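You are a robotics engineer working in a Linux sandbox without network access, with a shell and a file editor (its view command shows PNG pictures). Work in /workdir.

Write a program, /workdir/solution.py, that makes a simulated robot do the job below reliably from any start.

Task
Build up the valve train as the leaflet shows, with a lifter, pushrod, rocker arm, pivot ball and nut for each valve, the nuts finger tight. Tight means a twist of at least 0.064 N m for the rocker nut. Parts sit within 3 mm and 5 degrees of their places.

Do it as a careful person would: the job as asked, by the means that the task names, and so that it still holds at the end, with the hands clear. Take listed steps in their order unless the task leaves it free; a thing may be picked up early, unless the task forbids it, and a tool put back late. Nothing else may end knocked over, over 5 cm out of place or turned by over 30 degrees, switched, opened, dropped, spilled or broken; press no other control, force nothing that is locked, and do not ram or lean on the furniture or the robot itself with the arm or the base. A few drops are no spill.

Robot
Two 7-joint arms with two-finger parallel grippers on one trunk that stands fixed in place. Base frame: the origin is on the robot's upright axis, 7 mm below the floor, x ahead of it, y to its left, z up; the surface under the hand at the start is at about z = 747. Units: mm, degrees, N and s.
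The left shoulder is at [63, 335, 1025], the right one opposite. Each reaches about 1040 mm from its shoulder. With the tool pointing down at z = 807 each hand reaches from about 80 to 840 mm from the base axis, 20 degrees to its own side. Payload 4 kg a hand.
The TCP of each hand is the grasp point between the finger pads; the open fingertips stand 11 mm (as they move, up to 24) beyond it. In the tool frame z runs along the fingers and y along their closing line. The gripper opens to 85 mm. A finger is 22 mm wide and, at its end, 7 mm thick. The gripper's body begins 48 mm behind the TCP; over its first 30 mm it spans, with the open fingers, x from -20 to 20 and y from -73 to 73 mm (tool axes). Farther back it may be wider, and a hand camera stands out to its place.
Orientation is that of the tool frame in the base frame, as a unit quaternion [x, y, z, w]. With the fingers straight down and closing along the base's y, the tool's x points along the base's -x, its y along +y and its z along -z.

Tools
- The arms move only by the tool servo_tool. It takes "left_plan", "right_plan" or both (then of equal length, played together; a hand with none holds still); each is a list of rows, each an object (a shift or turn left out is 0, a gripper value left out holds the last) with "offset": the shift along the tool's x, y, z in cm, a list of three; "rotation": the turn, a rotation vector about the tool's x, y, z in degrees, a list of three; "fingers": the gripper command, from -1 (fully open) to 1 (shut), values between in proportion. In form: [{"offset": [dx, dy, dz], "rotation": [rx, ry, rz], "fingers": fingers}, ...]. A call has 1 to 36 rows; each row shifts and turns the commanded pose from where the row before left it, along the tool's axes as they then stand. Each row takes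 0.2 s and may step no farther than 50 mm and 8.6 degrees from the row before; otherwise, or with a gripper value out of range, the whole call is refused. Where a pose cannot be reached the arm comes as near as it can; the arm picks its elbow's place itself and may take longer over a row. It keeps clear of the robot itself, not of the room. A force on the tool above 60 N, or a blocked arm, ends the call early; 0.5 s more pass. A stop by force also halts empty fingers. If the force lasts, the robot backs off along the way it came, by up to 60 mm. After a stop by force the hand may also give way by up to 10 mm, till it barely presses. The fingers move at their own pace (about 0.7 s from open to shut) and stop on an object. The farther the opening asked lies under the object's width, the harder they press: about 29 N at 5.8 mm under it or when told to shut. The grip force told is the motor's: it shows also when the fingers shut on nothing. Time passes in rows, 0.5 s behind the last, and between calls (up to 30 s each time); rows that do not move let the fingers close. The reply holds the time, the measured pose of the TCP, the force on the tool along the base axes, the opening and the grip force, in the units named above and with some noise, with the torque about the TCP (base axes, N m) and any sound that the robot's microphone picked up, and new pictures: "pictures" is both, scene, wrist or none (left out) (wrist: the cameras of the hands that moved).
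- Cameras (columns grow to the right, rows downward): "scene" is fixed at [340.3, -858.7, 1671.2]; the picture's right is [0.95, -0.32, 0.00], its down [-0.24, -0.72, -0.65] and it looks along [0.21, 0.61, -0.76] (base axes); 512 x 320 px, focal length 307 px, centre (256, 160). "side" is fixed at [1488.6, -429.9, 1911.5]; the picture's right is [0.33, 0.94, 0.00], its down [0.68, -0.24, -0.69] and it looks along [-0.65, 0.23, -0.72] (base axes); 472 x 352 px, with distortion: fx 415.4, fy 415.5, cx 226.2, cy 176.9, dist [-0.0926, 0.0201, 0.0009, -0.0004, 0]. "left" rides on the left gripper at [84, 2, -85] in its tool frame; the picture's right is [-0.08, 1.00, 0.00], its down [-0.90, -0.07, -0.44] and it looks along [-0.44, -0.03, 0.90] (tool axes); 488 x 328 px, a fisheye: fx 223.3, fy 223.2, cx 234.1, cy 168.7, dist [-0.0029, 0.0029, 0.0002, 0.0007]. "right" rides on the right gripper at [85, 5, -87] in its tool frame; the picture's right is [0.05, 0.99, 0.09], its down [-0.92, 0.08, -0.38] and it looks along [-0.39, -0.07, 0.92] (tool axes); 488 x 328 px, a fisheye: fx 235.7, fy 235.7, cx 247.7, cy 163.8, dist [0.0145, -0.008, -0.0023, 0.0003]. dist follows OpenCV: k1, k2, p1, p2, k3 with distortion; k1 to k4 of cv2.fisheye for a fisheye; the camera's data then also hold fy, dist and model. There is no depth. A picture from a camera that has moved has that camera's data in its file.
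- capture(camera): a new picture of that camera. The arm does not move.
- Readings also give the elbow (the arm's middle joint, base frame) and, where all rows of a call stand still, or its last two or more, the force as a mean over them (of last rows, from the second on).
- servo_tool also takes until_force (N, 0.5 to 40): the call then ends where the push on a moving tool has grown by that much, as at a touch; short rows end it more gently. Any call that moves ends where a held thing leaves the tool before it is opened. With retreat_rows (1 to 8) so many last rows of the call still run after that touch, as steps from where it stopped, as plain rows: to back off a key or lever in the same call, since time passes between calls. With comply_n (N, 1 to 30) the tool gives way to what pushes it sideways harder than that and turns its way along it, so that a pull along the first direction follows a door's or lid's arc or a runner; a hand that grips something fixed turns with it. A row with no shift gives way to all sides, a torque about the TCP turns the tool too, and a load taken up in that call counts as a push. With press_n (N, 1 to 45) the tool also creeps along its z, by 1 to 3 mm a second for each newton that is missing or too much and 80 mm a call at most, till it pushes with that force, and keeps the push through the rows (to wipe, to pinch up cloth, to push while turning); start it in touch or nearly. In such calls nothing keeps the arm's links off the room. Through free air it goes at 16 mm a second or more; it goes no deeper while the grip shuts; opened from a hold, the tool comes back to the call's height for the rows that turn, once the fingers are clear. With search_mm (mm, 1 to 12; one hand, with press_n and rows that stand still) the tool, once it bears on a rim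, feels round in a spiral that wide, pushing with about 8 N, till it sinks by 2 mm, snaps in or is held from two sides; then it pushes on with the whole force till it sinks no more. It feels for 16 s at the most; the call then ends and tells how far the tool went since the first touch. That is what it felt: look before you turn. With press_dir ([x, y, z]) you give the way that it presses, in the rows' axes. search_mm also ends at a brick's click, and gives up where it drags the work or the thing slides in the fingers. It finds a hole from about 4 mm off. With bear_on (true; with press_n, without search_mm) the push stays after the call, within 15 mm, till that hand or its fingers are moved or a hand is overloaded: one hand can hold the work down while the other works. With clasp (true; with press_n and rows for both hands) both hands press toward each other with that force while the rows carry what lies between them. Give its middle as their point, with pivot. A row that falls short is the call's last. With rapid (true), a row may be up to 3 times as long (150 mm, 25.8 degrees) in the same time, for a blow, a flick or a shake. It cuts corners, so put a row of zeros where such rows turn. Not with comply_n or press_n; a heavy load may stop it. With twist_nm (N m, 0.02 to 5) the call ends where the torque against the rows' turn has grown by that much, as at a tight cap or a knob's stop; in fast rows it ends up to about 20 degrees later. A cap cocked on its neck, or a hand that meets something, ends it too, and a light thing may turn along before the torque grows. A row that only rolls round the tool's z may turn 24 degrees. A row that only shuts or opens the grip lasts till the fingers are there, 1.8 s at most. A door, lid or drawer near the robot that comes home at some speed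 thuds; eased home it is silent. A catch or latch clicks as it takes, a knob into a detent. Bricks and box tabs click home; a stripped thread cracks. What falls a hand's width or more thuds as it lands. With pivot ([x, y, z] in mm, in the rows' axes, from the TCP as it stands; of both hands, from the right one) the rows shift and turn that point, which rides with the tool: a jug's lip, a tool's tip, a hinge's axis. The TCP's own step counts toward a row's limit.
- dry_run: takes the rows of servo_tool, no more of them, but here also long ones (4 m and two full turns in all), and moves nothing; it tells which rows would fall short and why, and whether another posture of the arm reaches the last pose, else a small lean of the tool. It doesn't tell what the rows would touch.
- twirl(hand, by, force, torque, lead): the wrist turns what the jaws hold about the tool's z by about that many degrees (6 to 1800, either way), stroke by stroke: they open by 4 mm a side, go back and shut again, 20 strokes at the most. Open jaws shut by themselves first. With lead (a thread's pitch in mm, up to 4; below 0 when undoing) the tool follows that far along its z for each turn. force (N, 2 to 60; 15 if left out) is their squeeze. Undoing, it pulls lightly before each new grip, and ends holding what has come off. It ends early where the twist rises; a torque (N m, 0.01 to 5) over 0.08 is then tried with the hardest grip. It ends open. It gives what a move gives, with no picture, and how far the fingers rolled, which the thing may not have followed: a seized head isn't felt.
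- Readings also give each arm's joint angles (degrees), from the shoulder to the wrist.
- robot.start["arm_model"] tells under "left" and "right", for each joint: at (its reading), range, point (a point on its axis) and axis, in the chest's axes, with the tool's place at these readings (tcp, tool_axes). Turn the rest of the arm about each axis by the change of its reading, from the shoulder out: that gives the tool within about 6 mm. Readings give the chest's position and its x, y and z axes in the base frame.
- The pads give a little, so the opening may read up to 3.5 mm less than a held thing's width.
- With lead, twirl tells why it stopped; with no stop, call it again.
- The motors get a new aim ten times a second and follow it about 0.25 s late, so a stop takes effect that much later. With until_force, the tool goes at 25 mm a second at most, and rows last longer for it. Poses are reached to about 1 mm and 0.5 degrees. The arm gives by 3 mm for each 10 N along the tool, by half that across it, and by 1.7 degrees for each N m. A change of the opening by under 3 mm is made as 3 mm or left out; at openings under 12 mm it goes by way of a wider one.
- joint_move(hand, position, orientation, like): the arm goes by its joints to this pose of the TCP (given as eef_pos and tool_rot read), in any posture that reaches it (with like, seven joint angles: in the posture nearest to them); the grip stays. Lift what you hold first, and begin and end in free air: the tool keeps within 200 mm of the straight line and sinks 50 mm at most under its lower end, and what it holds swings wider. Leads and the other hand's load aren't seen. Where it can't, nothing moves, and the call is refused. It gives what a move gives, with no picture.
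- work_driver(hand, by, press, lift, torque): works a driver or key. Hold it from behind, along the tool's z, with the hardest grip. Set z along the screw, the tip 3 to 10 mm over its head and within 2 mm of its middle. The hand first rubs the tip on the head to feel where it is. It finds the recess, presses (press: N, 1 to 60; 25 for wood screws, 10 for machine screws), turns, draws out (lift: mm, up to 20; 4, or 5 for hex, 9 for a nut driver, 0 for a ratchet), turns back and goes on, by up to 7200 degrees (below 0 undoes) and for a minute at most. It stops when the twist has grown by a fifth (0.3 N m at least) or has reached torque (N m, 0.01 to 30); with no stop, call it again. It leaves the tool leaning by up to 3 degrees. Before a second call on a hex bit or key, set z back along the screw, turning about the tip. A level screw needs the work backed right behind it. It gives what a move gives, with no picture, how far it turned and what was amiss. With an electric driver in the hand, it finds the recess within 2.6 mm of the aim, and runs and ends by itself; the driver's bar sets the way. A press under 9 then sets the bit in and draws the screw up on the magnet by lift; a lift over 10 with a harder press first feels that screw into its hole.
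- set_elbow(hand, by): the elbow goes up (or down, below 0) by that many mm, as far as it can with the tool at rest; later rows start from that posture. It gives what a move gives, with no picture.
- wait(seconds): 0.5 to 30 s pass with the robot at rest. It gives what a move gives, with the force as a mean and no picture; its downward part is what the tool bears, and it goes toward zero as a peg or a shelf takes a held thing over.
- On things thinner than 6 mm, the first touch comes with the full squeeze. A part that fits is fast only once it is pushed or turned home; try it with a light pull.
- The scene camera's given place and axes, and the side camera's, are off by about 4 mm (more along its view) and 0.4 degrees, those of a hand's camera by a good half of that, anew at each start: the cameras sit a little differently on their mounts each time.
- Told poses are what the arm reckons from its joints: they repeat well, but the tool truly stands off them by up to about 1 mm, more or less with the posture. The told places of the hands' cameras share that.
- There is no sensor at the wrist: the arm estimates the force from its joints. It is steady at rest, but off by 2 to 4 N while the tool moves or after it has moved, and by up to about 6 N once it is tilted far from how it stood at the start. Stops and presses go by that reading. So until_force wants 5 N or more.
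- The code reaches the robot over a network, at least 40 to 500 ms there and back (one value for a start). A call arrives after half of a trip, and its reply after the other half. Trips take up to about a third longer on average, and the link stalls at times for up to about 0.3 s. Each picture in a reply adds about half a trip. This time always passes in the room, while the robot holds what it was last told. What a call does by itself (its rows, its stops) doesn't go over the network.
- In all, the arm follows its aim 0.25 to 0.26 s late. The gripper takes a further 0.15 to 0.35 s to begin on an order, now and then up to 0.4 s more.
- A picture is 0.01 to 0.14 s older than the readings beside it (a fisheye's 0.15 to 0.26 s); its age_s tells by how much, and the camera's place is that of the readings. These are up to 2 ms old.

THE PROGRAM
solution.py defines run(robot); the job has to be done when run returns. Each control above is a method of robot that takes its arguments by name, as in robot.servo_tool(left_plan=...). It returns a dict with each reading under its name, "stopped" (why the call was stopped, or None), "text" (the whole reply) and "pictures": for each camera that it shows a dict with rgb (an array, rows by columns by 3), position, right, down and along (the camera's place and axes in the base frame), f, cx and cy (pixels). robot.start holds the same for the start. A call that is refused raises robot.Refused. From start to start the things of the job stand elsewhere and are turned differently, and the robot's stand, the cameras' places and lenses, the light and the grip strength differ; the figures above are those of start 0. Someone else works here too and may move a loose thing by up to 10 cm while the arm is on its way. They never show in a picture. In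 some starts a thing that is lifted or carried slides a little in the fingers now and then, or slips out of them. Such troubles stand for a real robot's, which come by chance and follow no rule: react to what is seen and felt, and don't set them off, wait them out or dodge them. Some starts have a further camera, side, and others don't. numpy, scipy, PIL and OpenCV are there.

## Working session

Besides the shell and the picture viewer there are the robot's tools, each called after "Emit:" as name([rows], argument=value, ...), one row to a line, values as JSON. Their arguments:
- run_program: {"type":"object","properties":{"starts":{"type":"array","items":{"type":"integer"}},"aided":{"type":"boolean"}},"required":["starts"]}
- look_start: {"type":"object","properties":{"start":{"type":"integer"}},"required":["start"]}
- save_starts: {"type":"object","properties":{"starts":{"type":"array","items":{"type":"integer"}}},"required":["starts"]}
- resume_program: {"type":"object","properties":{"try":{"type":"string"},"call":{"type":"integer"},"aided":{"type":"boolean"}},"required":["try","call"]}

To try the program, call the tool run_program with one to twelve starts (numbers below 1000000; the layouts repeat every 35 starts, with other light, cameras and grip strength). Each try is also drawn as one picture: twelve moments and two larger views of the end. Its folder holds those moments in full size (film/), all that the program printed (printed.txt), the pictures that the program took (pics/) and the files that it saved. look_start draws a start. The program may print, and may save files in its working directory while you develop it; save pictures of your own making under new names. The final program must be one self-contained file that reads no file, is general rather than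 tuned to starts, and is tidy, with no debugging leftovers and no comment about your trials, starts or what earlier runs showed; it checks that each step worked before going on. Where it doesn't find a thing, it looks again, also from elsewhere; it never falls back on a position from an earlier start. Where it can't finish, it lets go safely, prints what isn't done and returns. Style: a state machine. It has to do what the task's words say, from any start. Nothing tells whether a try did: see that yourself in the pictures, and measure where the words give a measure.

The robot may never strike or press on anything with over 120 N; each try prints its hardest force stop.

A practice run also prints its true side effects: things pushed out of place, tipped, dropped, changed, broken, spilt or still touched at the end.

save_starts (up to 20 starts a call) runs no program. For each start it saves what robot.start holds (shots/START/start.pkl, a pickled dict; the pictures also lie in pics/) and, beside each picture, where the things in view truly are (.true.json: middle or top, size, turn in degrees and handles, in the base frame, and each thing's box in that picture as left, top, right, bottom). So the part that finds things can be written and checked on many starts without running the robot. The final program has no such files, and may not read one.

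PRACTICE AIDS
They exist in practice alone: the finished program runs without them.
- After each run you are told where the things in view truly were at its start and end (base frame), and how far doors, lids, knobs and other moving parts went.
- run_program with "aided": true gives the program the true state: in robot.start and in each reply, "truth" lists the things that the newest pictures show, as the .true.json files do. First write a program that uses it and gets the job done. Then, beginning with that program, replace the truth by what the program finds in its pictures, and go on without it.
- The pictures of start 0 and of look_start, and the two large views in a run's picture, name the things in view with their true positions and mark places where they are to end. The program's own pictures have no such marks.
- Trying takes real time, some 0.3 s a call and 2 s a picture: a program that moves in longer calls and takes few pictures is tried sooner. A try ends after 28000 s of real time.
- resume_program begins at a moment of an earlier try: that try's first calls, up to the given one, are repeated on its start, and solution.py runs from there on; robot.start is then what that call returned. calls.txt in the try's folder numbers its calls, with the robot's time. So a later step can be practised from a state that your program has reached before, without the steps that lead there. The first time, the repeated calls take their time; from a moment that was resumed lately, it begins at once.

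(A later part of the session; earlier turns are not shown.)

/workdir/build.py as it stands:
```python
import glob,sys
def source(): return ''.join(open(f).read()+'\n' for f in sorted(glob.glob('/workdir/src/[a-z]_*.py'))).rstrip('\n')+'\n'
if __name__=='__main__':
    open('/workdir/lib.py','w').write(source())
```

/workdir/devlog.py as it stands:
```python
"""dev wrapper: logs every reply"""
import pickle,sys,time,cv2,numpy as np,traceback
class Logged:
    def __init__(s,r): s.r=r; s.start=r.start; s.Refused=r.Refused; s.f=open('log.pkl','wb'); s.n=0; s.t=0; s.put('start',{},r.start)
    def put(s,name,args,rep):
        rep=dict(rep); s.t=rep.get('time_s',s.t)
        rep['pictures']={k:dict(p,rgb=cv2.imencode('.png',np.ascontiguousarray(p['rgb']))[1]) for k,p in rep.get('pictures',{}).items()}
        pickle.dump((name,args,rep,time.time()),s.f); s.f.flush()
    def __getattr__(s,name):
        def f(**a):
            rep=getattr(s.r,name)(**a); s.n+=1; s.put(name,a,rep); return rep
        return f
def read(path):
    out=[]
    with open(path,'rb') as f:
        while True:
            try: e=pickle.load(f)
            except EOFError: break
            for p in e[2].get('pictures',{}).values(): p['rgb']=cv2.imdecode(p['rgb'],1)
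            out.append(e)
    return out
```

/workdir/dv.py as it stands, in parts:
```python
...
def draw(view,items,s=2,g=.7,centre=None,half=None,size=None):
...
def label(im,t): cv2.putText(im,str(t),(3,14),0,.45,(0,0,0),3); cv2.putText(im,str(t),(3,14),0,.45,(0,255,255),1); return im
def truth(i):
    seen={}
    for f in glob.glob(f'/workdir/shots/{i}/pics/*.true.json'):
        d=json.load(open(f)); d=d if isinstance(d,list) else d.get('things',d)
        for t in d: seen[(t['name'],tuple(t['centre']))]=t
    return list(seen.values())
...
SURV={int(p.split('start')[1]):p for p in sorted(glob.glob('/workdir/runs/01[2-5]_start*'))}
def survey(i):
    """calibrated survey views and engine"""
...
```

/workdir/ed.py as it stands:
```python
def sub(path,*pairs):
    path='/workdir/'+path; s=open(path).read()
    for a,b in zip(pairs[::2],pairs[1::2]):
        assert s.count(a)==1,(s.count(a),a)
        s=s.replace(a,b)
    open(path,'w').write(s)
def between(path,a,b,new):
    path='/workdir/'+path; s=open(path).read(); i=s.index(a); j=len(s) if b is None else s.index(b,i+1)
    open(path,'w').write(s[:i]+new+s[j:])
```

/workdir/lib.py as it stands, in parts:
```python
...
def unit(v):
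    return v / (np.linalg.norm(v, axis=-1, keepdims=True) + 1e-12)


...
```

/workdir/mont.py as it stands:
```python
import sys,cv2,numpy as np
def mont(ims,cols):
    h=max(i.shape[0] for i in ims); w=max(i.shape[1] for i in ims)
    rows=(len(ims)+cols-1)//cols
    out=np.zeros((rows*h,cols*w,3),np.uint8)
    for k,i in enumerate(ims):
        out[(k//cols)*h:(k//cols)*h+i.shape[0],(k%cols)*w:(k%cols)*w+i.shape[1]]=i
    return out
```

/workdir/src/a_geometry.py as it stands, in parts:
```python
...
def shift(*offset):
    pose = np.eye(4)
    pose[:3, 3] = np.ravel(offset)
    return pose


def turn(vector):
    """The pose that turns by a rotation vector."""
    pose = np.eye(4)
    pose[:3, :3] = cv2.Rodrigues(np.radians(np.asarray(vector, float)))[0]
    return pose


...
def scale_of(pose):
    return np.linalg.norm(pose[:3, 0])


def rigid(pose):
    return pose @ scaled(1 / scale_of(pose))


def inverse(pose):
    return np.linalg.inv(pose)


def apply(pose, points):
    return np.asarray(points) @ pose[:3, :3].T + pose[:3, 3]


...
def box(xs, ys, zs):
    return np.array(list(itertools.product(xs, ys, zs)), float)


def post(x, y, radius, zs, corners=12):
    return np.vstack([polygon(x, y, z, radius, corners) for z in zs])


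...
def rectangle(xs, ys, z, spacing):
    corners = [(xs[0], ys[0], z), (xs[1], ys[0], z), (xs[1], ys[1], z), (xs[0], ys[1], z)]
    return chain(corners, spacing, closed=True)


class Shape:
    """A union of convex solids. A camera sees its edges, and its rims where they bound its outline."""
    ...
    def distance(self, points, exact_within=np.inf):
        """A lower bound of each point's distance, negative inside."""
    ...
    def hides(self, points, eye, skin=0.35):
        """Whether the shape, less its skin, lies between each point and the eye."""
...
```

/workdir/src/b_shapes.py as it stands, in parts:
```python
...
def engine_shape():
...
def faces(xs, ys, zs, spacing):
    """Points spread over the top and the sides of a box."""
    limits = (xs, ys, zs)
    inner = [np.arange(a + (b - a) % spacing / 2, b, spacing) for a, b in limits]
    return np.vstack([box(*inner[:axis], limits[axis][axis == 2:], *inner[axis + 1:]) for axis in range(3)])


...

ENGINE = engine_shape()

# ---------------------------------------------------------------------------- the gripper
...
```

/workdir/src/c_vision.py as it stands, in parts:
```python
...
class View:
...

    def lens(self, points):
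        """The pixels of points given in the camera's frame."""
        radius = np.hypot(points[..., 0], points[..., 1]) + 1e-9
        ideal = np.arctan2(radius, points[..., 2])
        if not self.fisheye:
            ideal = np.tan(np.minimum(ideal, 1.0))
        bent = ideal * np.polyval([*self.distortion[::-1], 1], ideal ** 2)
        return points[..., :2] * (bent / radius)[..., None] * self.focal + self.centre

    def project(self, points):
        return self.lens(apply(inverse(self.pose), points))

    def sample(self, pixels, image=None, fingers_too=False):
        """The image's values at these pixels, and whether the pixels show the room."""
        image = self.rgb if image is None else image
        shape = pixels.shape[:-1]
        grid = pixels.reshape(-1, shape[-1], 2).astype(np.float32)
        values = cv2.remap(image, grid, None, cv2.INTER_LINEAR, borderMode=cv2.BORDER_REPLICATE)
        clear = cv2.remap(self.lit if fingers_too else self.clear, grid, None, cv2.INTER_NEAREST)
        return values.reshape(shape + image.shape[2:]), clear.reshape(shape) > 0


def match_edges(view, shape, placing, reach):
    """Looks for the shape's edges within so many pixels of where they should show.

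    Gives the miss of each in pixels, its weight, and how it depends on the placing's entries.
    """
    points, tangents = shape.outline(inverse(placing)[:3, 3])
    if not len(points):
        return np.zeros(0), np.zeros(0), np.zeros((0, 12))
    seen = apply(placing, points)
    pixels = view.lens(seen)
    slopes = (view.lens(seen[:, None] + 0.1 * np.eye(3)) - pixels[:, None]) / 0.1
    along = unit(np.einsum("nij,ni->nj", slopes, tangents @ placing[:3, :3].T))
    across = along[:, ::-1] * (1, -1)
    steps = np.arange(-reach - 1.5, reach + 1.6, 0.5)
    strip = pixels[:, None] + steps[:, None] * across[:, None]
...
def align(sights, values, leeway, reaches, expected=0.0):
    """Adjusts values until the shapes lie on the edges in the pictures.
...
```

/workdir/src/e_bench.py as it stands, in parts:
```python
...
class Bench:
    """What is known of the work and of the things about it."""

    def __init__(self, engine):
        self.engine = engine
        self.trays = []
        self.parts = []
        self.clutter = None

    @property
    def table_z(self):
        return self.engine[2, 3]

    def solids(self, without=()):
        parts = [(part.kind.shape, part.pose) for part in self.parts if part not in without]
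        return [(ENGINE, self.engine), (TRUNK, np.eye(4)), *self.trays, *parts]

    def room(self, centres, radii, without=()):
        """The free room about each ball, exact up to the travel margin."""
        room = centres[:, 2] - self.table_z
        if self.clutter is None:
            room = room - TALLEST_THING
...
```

View /workdir/v/a.png

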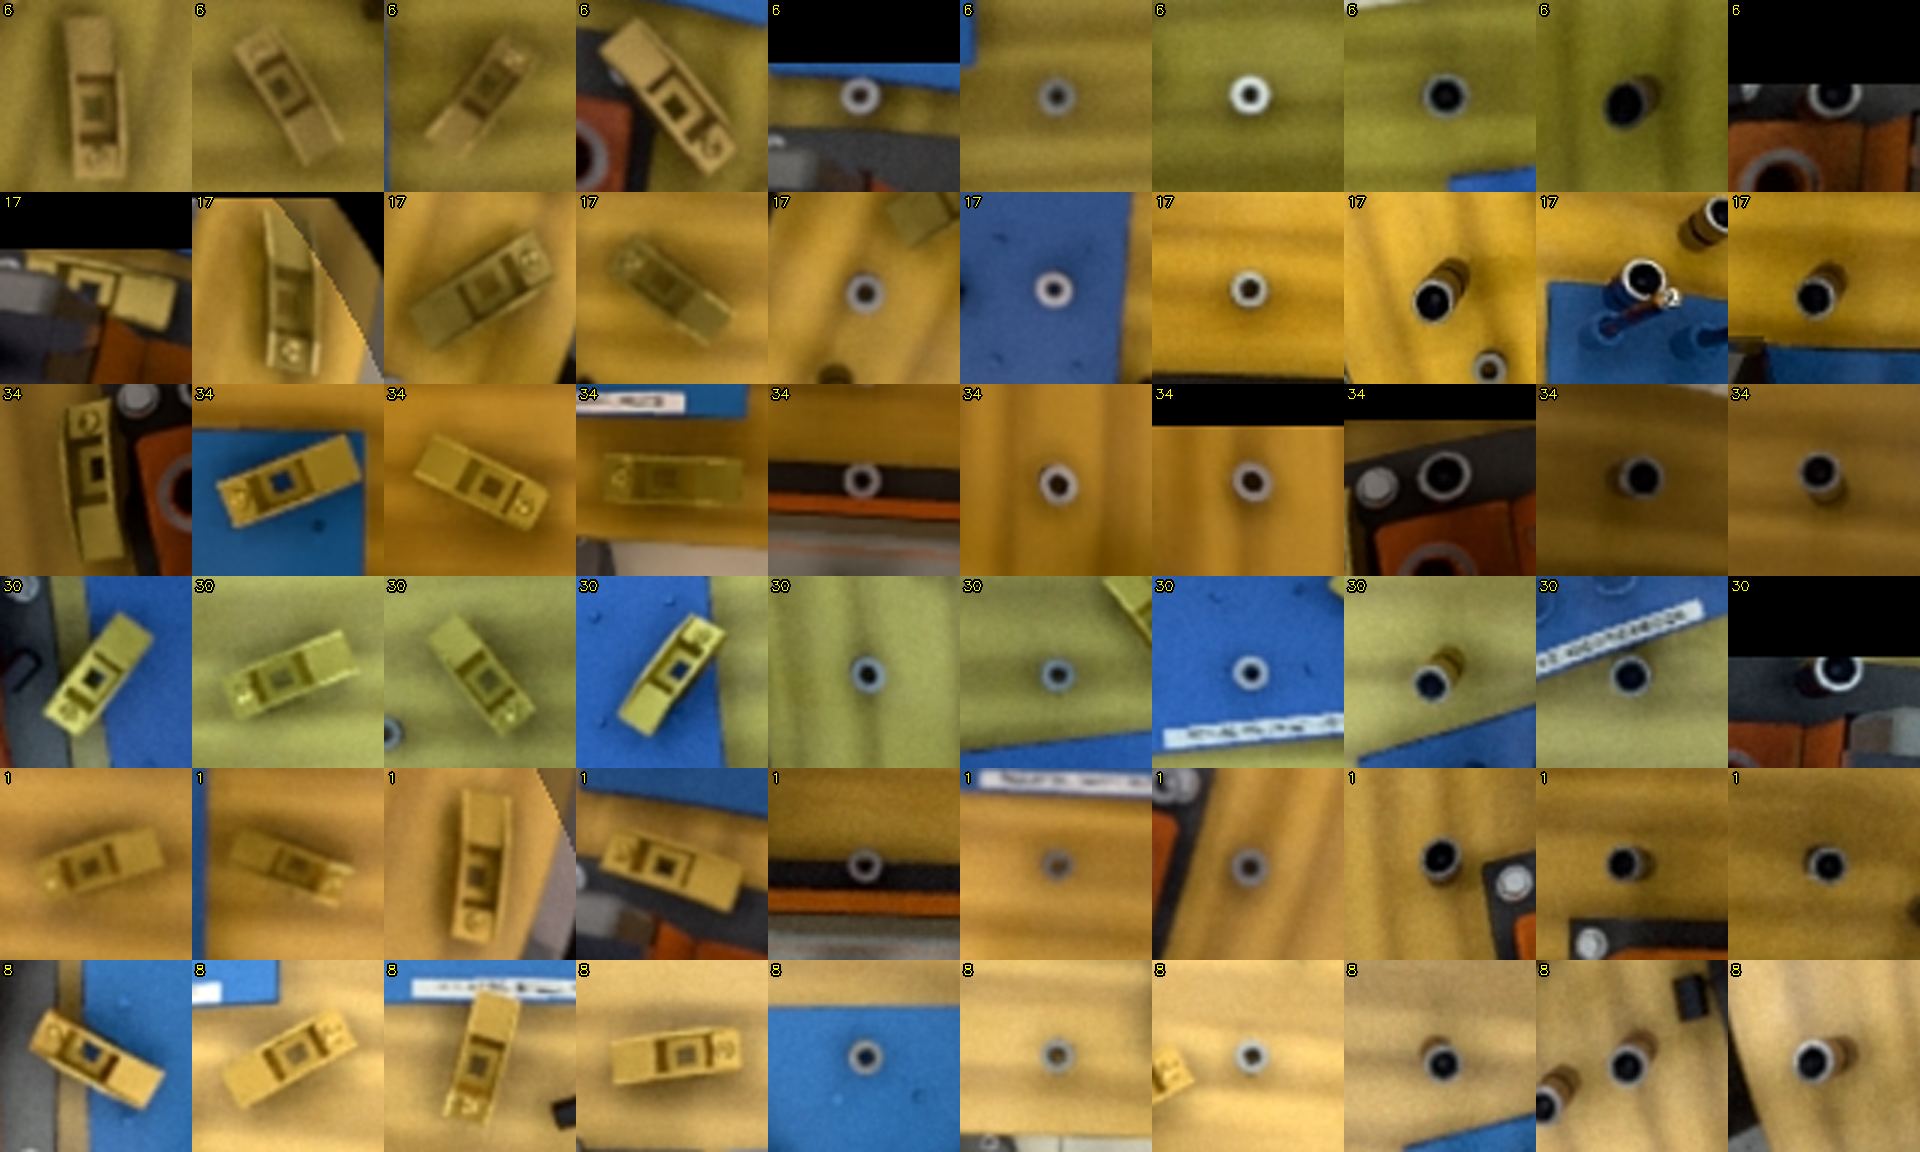

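```bash
cd /workdir && cat t10.py; cat > t13.py <<'E'
from dv import *
ims=[]
for i in (17,1):
    V,E=survey(i)
    for k in (8,9,16,17): ims.append(label(V[k].rgb[...,::-1].astype(np.uint8).copy(),(i,k)))
cv2.imwrite('v/a.png',mont(ims,4))
for i in range(35):
    for t in truth(i):
        if t['tilt']>5 and 'nut' not in t['name']: print(i,t['name'][:14],t['centre'],t['tilt'],end='; ')
E
python t13.py
```

```text
from dv import *
E,er=pickle.load(open('calib2.pkl','rb'))[0]
T=truth(0)+[dict(name='nut',centre=[523,-597,755])]
C=[]
for run in('004','005','006'):
    last={}
    for i,r in enumerate(pickle.load(open(glob.glob(f'runs/{run}*/log.pkl')[0],'rb'))):
        last.update(r)
        for h,p in r.get('pictures',{}).items():
            if h in er:
                v=View(p,Mount(er[h]),tool_pose(last,h)); mask_fingers(v,round(last[h+'_finger_gap']))
                for t in (r.get('truth') or T[:-1])+T[-1:]:
                    c=np.array(t['centre'],float); d=np.linalg.norm(c-v.pose[:3,3])
                    if d<200 and v.sample(v.project(c[None]))[1][0]: C.append((t['name'][:3],d,v,c,run,i))
ims=[]
for n,half in(('pre',44),('piv',16),('nut',22),('hyd',32)):
    L=sorted([c for c in C if c[0]==n],key=lambda c:c[1])[:6]
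    row=[label(draw(v,[],centre=c,half=int(half*230/d),size=250),(run,i,int(d))) for _,d,v,c,run,i in L]
    ims+=row+[np.zeros((250,250,3),np.uint8)]*(6-len(row))
cv2.imwrite('v/a.png',mont(ims,6))
2 pivot ball [616.0, -234.0, 739.0] 38; 3 pressed rocker [420.0, -169.0, 743.0] 15; 3 pressed rocker [333.0, -447.0, 746.0] 20; 6 pressed rocker [413.0, 122.0, 755.0] 19; 7 hydraulic lift [493.0, -47.0, 761.0] 90; 7 pressed rocker [421.0, -474.0, 765.0] 23; 9 pressed rocker [344.0, 56.0, 755.0] 15; 11 pressed rocker [374.0, 23.0, 757.0] 21; 11 pressed rocker [363.0, -130.0, 756.0] 16; 11 pivot ball [458.0, -177.0, 752.0] 57; 12 pressed rocker [384.0, -606.0, 752.0] 6; 13 pivot ball [769.0, -405.0, 746.0] 57; 14 pressed rocker [489.0, -439.0, 750.0] 6; 15 pressed rocker [623.0, 144.0, 746.0] 6; 17 pivot ball [318.0, -368.0, 743.0] 57; 18 pivot ball [401.0, 47.0, 756.0] 90; 23 pressed rocker [519.0, -365.0, 746.0] 19; 27 pressed rocker [435.0, -165.0, 762.0] 14; 28 pivot ball [601.0, -503.0, 744.0] 90; 29 pressed rocker [439.0, -261.0, 746.0] 14; 32 pressed rocker [598.0, 36.0, 762.0] 20; 32 pivot ball [469.0, -179.0, 757.0] 57; 34 pressed rocker [378.0, 5.0, 751.0] 23; 34 pushrod [508.0, 165.0, 822.0] 7; 
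```

View /workdir/v/a.png

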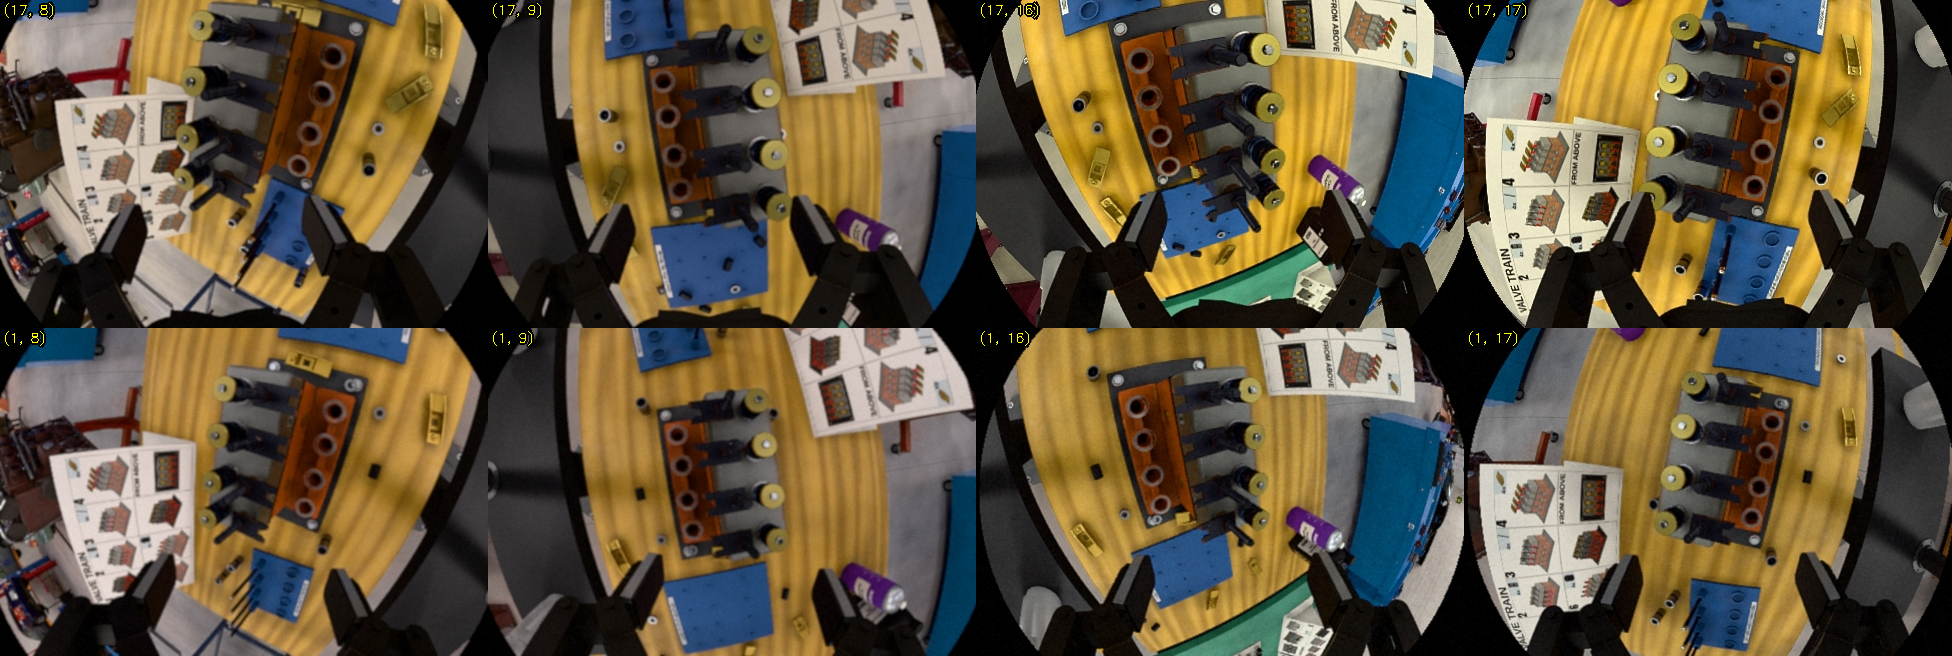

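```bash
cd /workdir && python - <<'E'
from ed import *
sub('src/b_shapes.py','''ENGINE = engine_shape()
''','''def tray_shape(length, fittings):
    """A tray with rows (x, radius, height) of rings, sleeves or pegs."""
    xs, ys = (-length / 2, length / 2), (-99.5, 99.5)
    posts = [post(x, y, radius, (TRAY_TOP, TRAY_TOP + height), 8)
             for x, radius, height in fittings for y in (-76, -25.3, 25.3, 76)]
    return Shape([box(xs, ys, (0, TRAY_TOP)), *posts], rims=[rectangle(xs, ys, z, 10) for z in (0, TRAY_TOP)])


ENGINE = engine_shape()
ENGINE_BULK = Shape([box((-18, 68), (-113, 113), (0, 161)), box((-40, 50), (-96, 96), (161, 200)),
                     box((-78, -17), (-100, 100), (0, 58))])
TRAY_TOP = 10.0
TRAYS = (tray_shape(150, [(-28, 15, 6), (46, 8, 35)]), tray_shape(219, [(57, 3, 5), (-17, 3, 5), (-68, 3, 5)]))
''')
sub('src/c_vision.py','''    def lens(self, points):''','''    @property
    def eye(self):
        return self.pose[:3, 3]

    def lens(self, points):''','''        return values.reshape(shape + image.shape[2:]), clear.reshape(shape) > 0
''','''        return values.reshape(shape + image.shape[2:]), clear.reshape(shape) > 0

    @functools.cached_property
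    def tones(self):
        """For each pixel, on a log scale: its redness, its yellowness and its brightness."""
        red, green, blue = cv2.split(np.log(cv2.GaussianBlur(self.rgb, (0, 0), 0.6) + 10))
        return red - green, green - blue, np.maximum(np.maximum(red, green), blue)

    @functools.cached_property
    def grounds(self):
        """Which pixels have the colour of the table, and which that of a tray."""
        redness, yellowness, brightness = self.tones
        warm = (yellowness > 0.3) & (np.abs(redness - 0.2) < 0.32) & (brightness > 4)
        wood = (yellowness > 0.55 * np.median(yellowness[warm])) & (np.abs(redness - np.median(redness[warm])) < 0.15)
        tray = (redness < -0.3) & (yellowness < -0.15)
        return cv2.morphologyEx(np.dstack([wood, tray]).astype(np.float32), cv2.MORPH_OPEN, np.ones((3, 3)))
''')
E
cat > src/e_ground.py <<'E'
# ---------------------------------------------------------------------------- the table


def largest_patches(mask, count):
    """The largest connected patches of a mask, each as a mask."""
    labels, _ = ndimage.label(mask)
    sizes = np.bincount(labels.ravel())[1:]
    return [labels == i + 1 for i in np.argsort(-sizes)[:count]]


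def enclosing_rectangle(points):
    """The level pose, facing about along x, and the size of the least rectangle round the points."""
    centre, _, angle = cv2.minAreaRect(points[:, :2].astype(np.float32))
    pose = shift(*centre, 0) @ turn(((angle + 45) % 90 - 45) * Z)
    return pose, np.ptp(apply(inverse(pose), points), axis=0)[:2]


def ground_votes(views, engine, cells):
    """For each cell, the share of the views that show wood there, and the share that show a tray."""
    votes, counts = 0, 0
    for view in views:
        found, clear = view.sample(view.project(apply(engine, cells)), view.grounds)
        clear[clear] = ~ENGINE_BULK.hides(cells[clear], apply(inverse(engine), view.eye))
        votes, counts = votes + found * clear[..., None], counts + clear[..., None]
    return np.moveaxis(votes / np.maximum(counts, 1), -1, 0)


def fit_tray(views, engine, cells):
    """The shape and pose of the tray that covers these cells."""
    rough, size = enclosing_rectangle(cells)
    shape = TRAYS[int(size.prod() > 36500)]
    if abs(size[1] - 2 * shape.high[0]) < abs(size[0] - 2 * shape.high[0]) - 30:
        rough = rough @ turn(-np.copysign(90, rough[1, 0]) * Z)

    def place(values):
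        return engine @ rough @ shift(*values[:2], 0) @ turn(values[2] * Z)

    def sights(values):
        return [(view, shape, inverse(view.pose) @ place(values)) for view in views]

    return shape, place(align(sights, np.zeros(3), [5, 5, 5], (4, 2, 2)))


def hull_above(views, engine, cells):
    """The solid that stands on these cells and ends where some view shows wood behind it."""
    columns = cells[:, None] + box((0,), (0,), range(0, 331, 10))
    free = np.zeros(columns.shape[:2], bool)
    for view in views:
        found, clear = view.sample(view.project(apply(engine, columns)), view.grounds)
        free |= ndimage.binary_opening(clear & (found[..., 0] > 0.5), np.ones((1, 4)))
    free[:, -1] = True
    tops = columns[np.arange(len(cells)), free.argmax(1)] + 5 * Z
    points = np.vstack([cells, tops])
    return Shape([points[ConvexHull(points).vertices]])


def read_table(views, engine):
    """The table top, the trays on it and the other things that stand there, each as (shape, pose)."""
    cells = np.stack(np.meshgrid(np.arange(-400.0, 600, 5), np.arange(-750, 750, 5), 0), -1)[:, :, 0]
    wood, tray = ground_votes(views, engine, cells + TRAY_TOP / 2 * Z)
    trays = [fit_tray(views, engine, cells[patch]) for patch in largest_patches(tray > 0.4, 2) if patch.sum() > 600]
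    bare, = largest_patches(ndimage.binary_opening(wood + tray > 0.4, iterations=2), 1)
    middle, size = enclosing_rectangle(cells[bare])
    top = Shape([box(*zip(-size / 2, size / 2), (-40, 0))]), engine @ middle
    covered = (wood < 0.15).ravel() & (distance_from(*top, apply(engine, cells.reshape(-1, 3) - 20 * Z)) < -10)
    for shape, pose in [(ENGINE, engine), *trays]:
        covered &= distance_from(shape, pose, apply(engine, cells.reshape(-1, 3)), 15) > 12
    covered = ndimage.binary_opening(covered.reshape(wood.shape), np.ones((9, 9)))
    patches = largest_patches(ndimage.binary_dilation(covered, iterations=2), 6)
    return top, trays, [(hull_above(views, engine, cells[patch][::3]), engine) for patch in patches]
E
cat >> src/a_geometry.py <<'E'


def distance_from(shape, pose, points, exact_within=np.inf):
    scale = scale_of(pose)
    return scale * shape.distance(apply(inverse(pose), points), exact_within / scale)
E
git mv 2>/dev/null; mv src/e_bench.py src/h_bench.py
cat > t13.py <<'E'
from dv import *
ims=[]
for i in (0,4,6,12,17,30):
    V,E=survey(i); t=time.time(); top,trays,cl=read_table(V,E); print(i,round(time.time()-t,1),top[0].high*scale_of(E),(inverse(rigid(E))@top[1])[:2,3],[(c.low.round(),c.high.round(),len(c.faces[0])) for c,_ in cl])
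    for k in (5,6,13,14):
        pts=[]
        for c,p in cl:
            H=ConvexHull(c.corners); pts.append((np.vstack([np.linspace(c.corners[a],c.corners[b],12) for a,b,_ in H.simplices]),p,(255,0,255)))
        ims.append(label(draw(V[k],trays+[(t[0].corners,t[1],(0,0,255)) for t in trays]+pts+[(rectangle(*list(zip(top[0].low,top[0].high))[:2],0,10)[:,:3],top[1])],s=1,g=.9),(i,k)))
cv2.imwrite('v/a.png',mont(ims,4))
E
python t13.py
```

```text
0 0.6 [387.61 617.21   0.  ] [135.79 -24.69] [(array([ 190., -515.,    0.]), array([525., 595., 335.]), 40)]
4 0.4 [344.52 594.62   0.  ] [89.32 -2.55] [(array([150., 110.,   0.]), array([425., 580., 335.]), 41), (array([ 365., -445.,    0.]), array([ 425., -320.,  335.]), 12), (array([ 270., -325.,    0.]), array([ 360., -240.,  335.]), 29)]
6 0.5 [345.94 592.3    0.  ] [94.35 -5.24] [(array([145.,  50.,   0.]), array([420., 560., 335.]), 44), (array([ 205., -465.,    0.]), array([ 420., -340.,  335.]), 25), (array([ 315., -270.,    0.]), array([ 380., -205.,  335.]), 21)]
12 0.4 [344.27 594.43   0.  ] [91.64 -0.  ] [(array([175., 105.,   0.]), array([435., 575., 335.]), 58), (array([ 320., -290.,    0.]), array([ 395., -220.,  335.]), 19)]
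17 0.5 [343.86 592.5    0.  ] [89.93 -0.  ] [(array([155.,  35.,   0.]), array([410., 490., 335.]), 39), (array([ 240., -560.,    0.]), array([ 365., -405.,  335.]), 30)]
30 0.5 [343.69 594.09   0.  ] [93.29 -0.  ] [(array([150.,  30.,   0.]), array([440., 590., 335.]), 47), (array([ 325., -290.,    0.]), array([ 425., -205.,  335.]), 24)]
```

View /workdir/v/a.png

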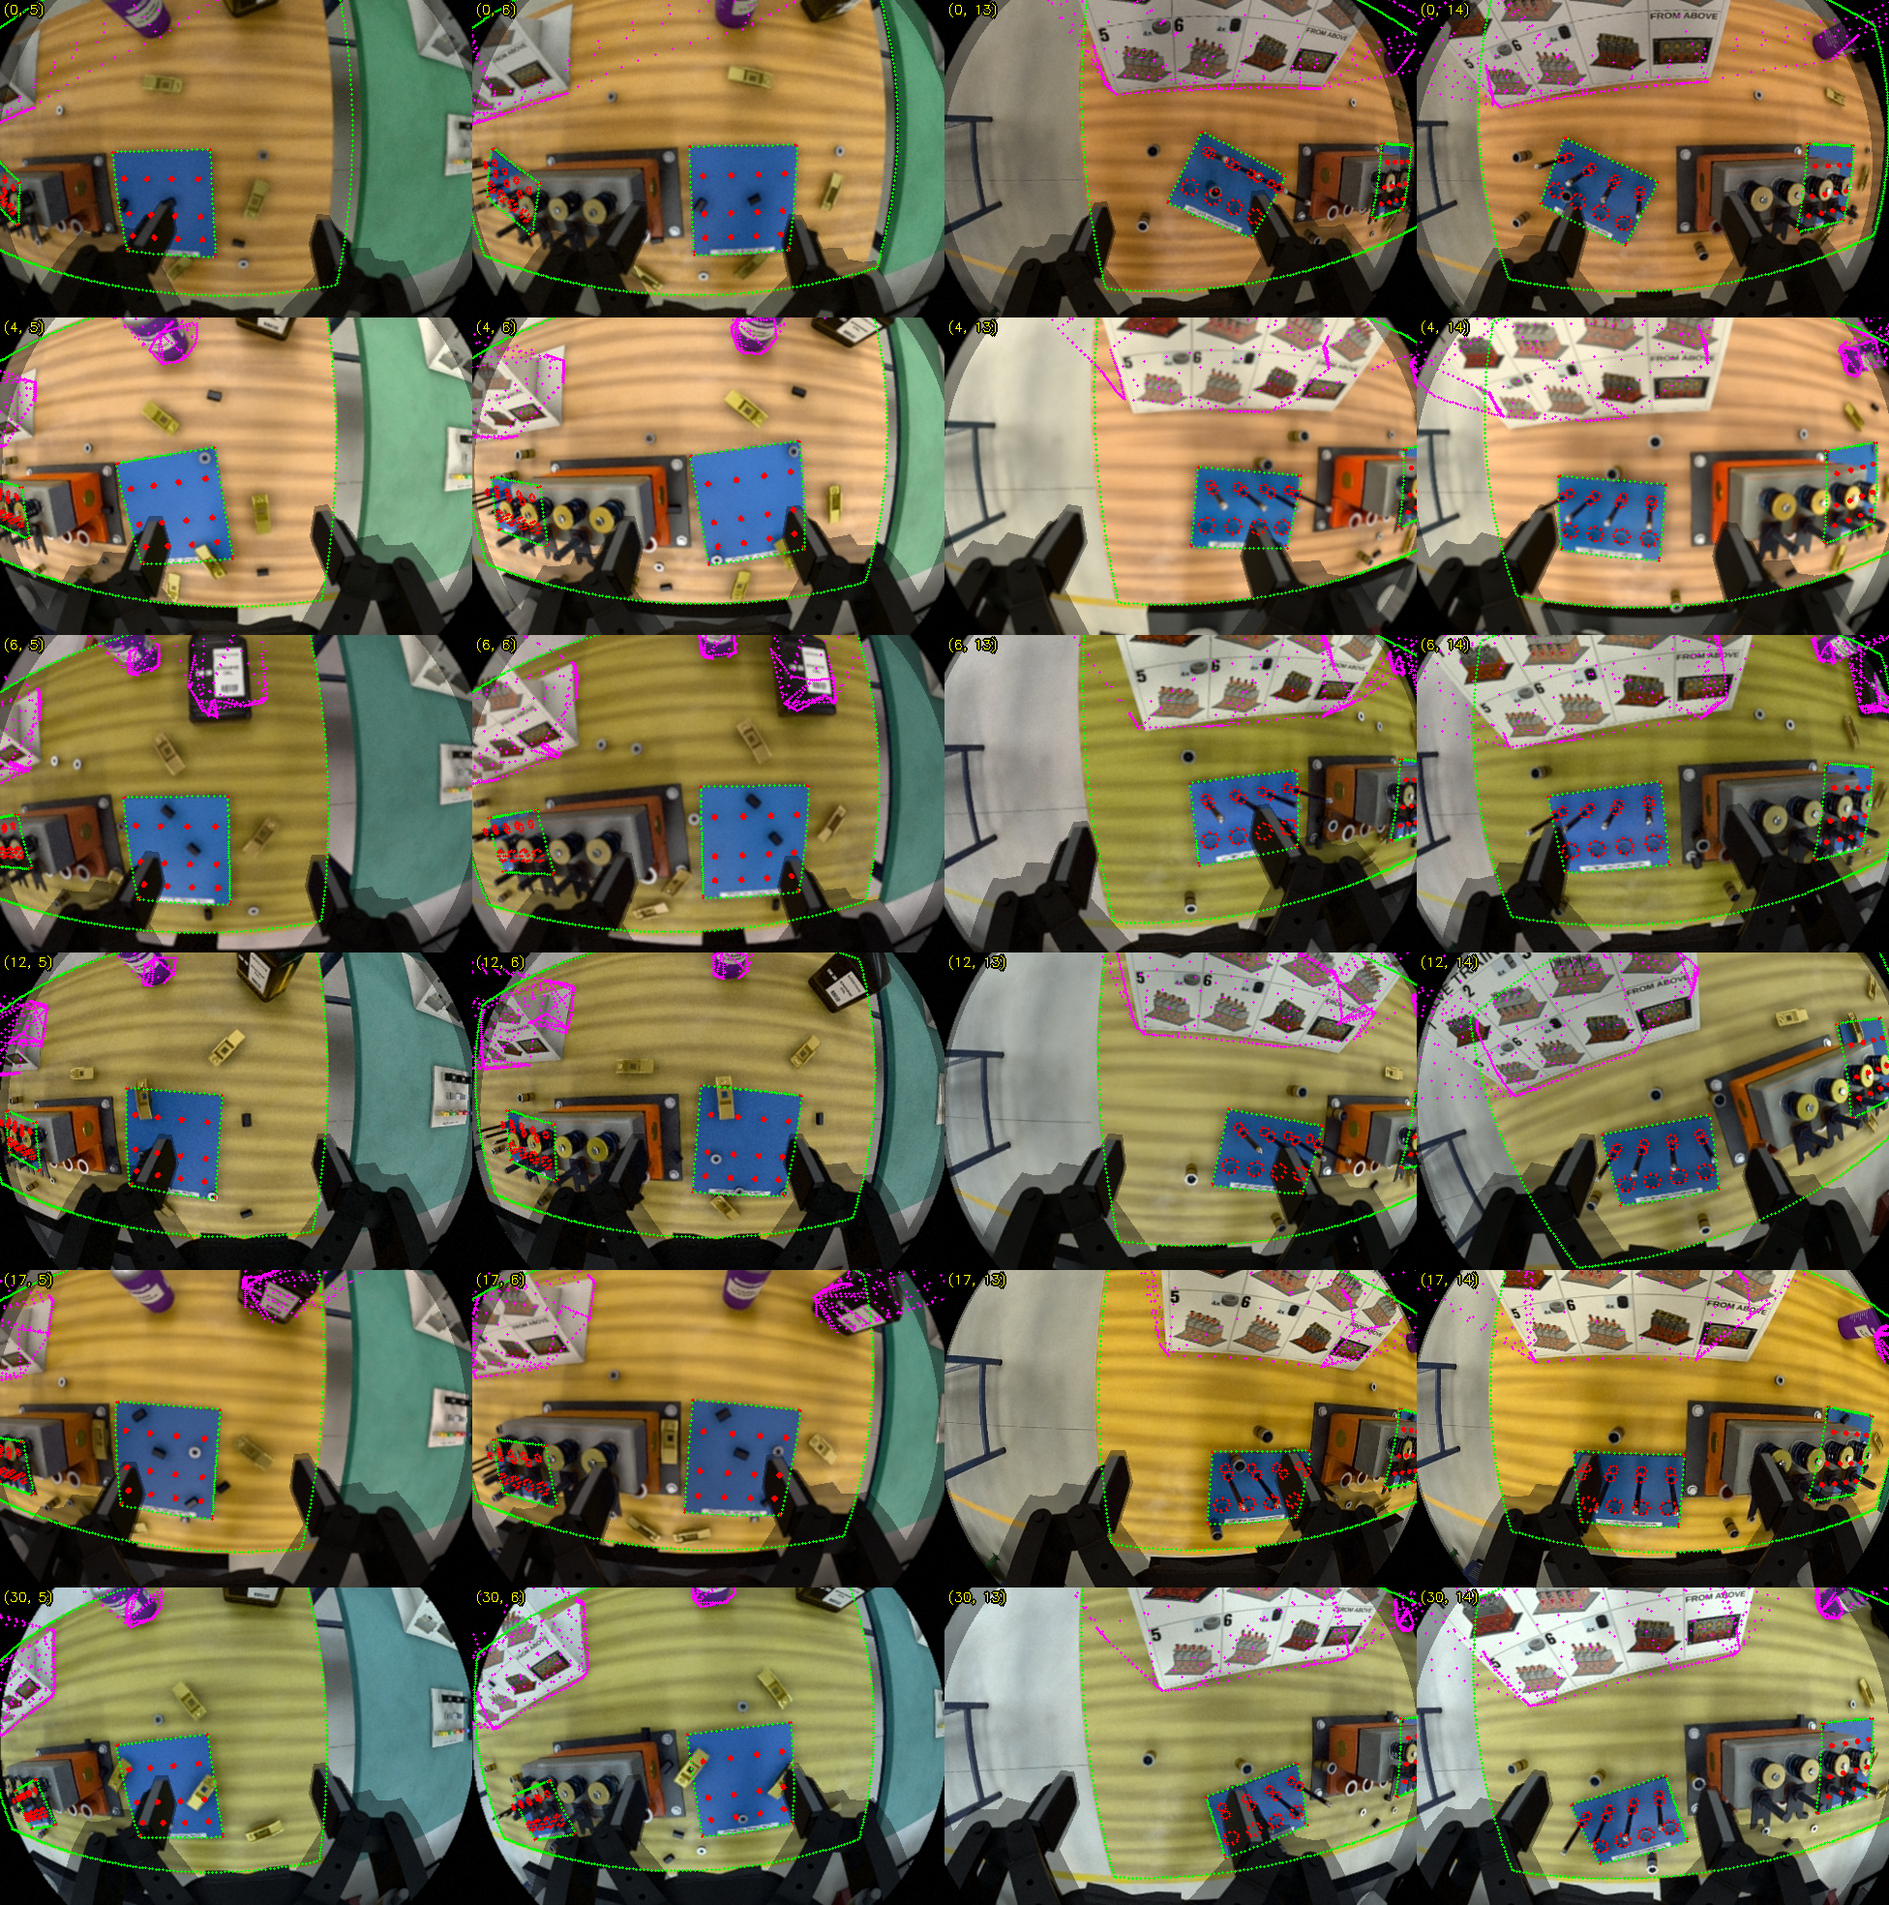

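```bash
cd /workdir && python - <<'E'
from ed import *
between('src/e_ground.py','def hull_above',None,'''class Relief:
    """Things of unknown shape: over each covered cell, solid up to where some view shows wood behind."""

    STEP = 10.0

    def __init__(self, views, engine, cells, covered):
        columns = cells[covered][:, None] + box((0,), (0,), np.arange(0, 330, self.STEP))
        free = np.zeros(columns.shape[:2], bool)
        for view in views if covered.any() else ():
            found, clear = view.sample(view.project(apply(engine, columns)), view.grounds)
            free |= ndimage.binary_opening(clear & (found[..., 0] > 0.5), np.ones((1, 4)))
        heights = np.zeros(covered.shape)
        heights[covered] = self.STEP * np.cumprod(~free, axis=1).sum(1)
        self.heights = ndimage.grey_closing(heights, 5) * ndimage.binary_propagation(heights > 90, mask=covered)
        air = self.heights[..., None] <= np.arange(0, 450, self.STEP)
        self.field = self.STEP * (ndimage.distance_transform_edt(air) - 1)
        self.low, self.high = cells[0, 0], cells[-1, -1] + heights.max() * Z

    def distance(self, points, exact_within=np.inf):
        found = ndimage.map_coordinates(self.field, (points - self.low).T / self.STEP, order=1, mode="nearest")
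        return np.minimum(found, exact_within)


def read_table(views, engine):
    """The table top, the trays on it and the other things that stand there, each as (shape, pose)."""
    cells = np.stack(np.meshgrid(np.arange(-400.0, 600, 5), np.arange(-750, 750, 5), 0, indexing="ij"), -1)[:, :, 0]
    wood, tray = ground_votes(views, engine, cells + TRAY_TOP / 2 * Z)
    trays = [fit_tray(views, engine, cells[patch]) for patch in largest_patches(tray > 0.4, 2) if patch.sum() > 600]
    bare, = largest_patches(ndimage.binary_opening(wood + tray > 0.6, iterations=3), 1)
    middle, size = enclosing_rectangle(cells[bare])
    top = Shape([box(*zip(-size / 2, size / 2), (-40, 0))]), engine @ middle
    spots = apply(engine, cells.reshape(-1, 3))
    covered = (wood < 0.3).ravel() & (distance_from(*top, spots) < 5)
    for shape, pose in [(ENGINE, engine), *trays]:
        covered &= distance_from(shape, pose, spots, 15) > 12
    covered = ndimage.binary_opening(covered.reshape(wood.shape), np.ones((7, 7)))
    return top, trays, (Relief(views, engine, cells[::2, ::2], covered[::2, ::2]), engine)
''')
between('src/c_vision.py','        warm = (yell','        tray = (red','''        warm = (yellowness > 0.33) & (np.abs(redness - 0.2) < 0.32) & (brightness > 4)
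        usual = [np.median(tone[warm]) if warm.any() else np.inf for tone in self.tones]
        wood = (np.abs(redness - usual[0]) < 0.15) & (yellowness > 0.6 * usual[1]) & (brightness > usual[2] - 0.8)
''')
E
cat > t13.py <<'E'
from dv import *
ims=[]
for i in sorted(SURV):
    V,E=survey(i); t=time.time(); top,trays,(R,_)=read_table(V,E); print(i,round(time.time()-t,1),(top[0].high*scale_of(E))[:2].round(),(inverse(rigid(E))@top[1])[:2,3].round(),len(trays),end=' | ')
    g=np.stack(np.meshgrid(np.arange(-400.0,600,3.3333),np.arange(-750,750,3.3333),0,indexing='ij'),-1)[:300,:450,0]; acc=0;w=1e-9
    for v in V[2:8]+V[10:16]:
        c,ok=v.sample(v.project(apply(E,g))); k=ok*unit(v.eye-apply(E,g))[...,2]**20; acc=acc+c*k[...,None]; w=w+k[...,None]
    im=(acc/w)[...,::-1]; H=cv2.resize(R.heights,(450,300),interpolation=0); im[H>0]=im[H>0]*.5+np.outer(H[H>0]/330,[0,0,120])+[120,0,0]
    ims.append(label(im[::-1,::-1].astype(np.uint8).copy(),i))
cv2.imwrite('v/a.png',mont(ims,4))
E
python t13.py
```

```text
0 0.5 [341. 593.] [89. -0.] 2 | 1 0.5 [340. 588.] [92. -5.] 2 | 2 0.5 [343. 591.] [91. -4.] 2 | 3 0.5 [342. 588.] [91. -7.] 2 | 4 0.5 [342. 592.] [92.  0.] 2 | 5 0.5 [342. 589.] [93. -5.] 2 | 6 0.5 [338. 587.] [92. -5.] 2 | 7 0.5 [342. 590.] [90. -0.] 2 | 8 0.5 [341. 591.] [92. -5.] 2 | 9 0.5 [338. 591.] [90. -3.] 2 | 10 0.5 [339. 589.] [91. -5.] 2 | 11 0.5 [340. 589.] [89. -3.] 2 | 12 0.5 [339. 587.] [92. -2.] 2 | 13 0.5 [339. 588.] [91. -3.] 2 | 16 0.5 [342. 590.] [92. -3.] 2 | 17 0.5 [339. 585.] [90. -3.] 2 | 21 0.5 [340. 588.] [90. -3.] 2 | 25 0.5 [341. 589.] [93. -5.] 2 | 30 0.5 [341. 587.] [91. -2.] 2 | 32 0.5 [343. 590.] [93.  0.] 2 | 34 0.5 [341. 588.] [89. -3.] 2 | 
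```

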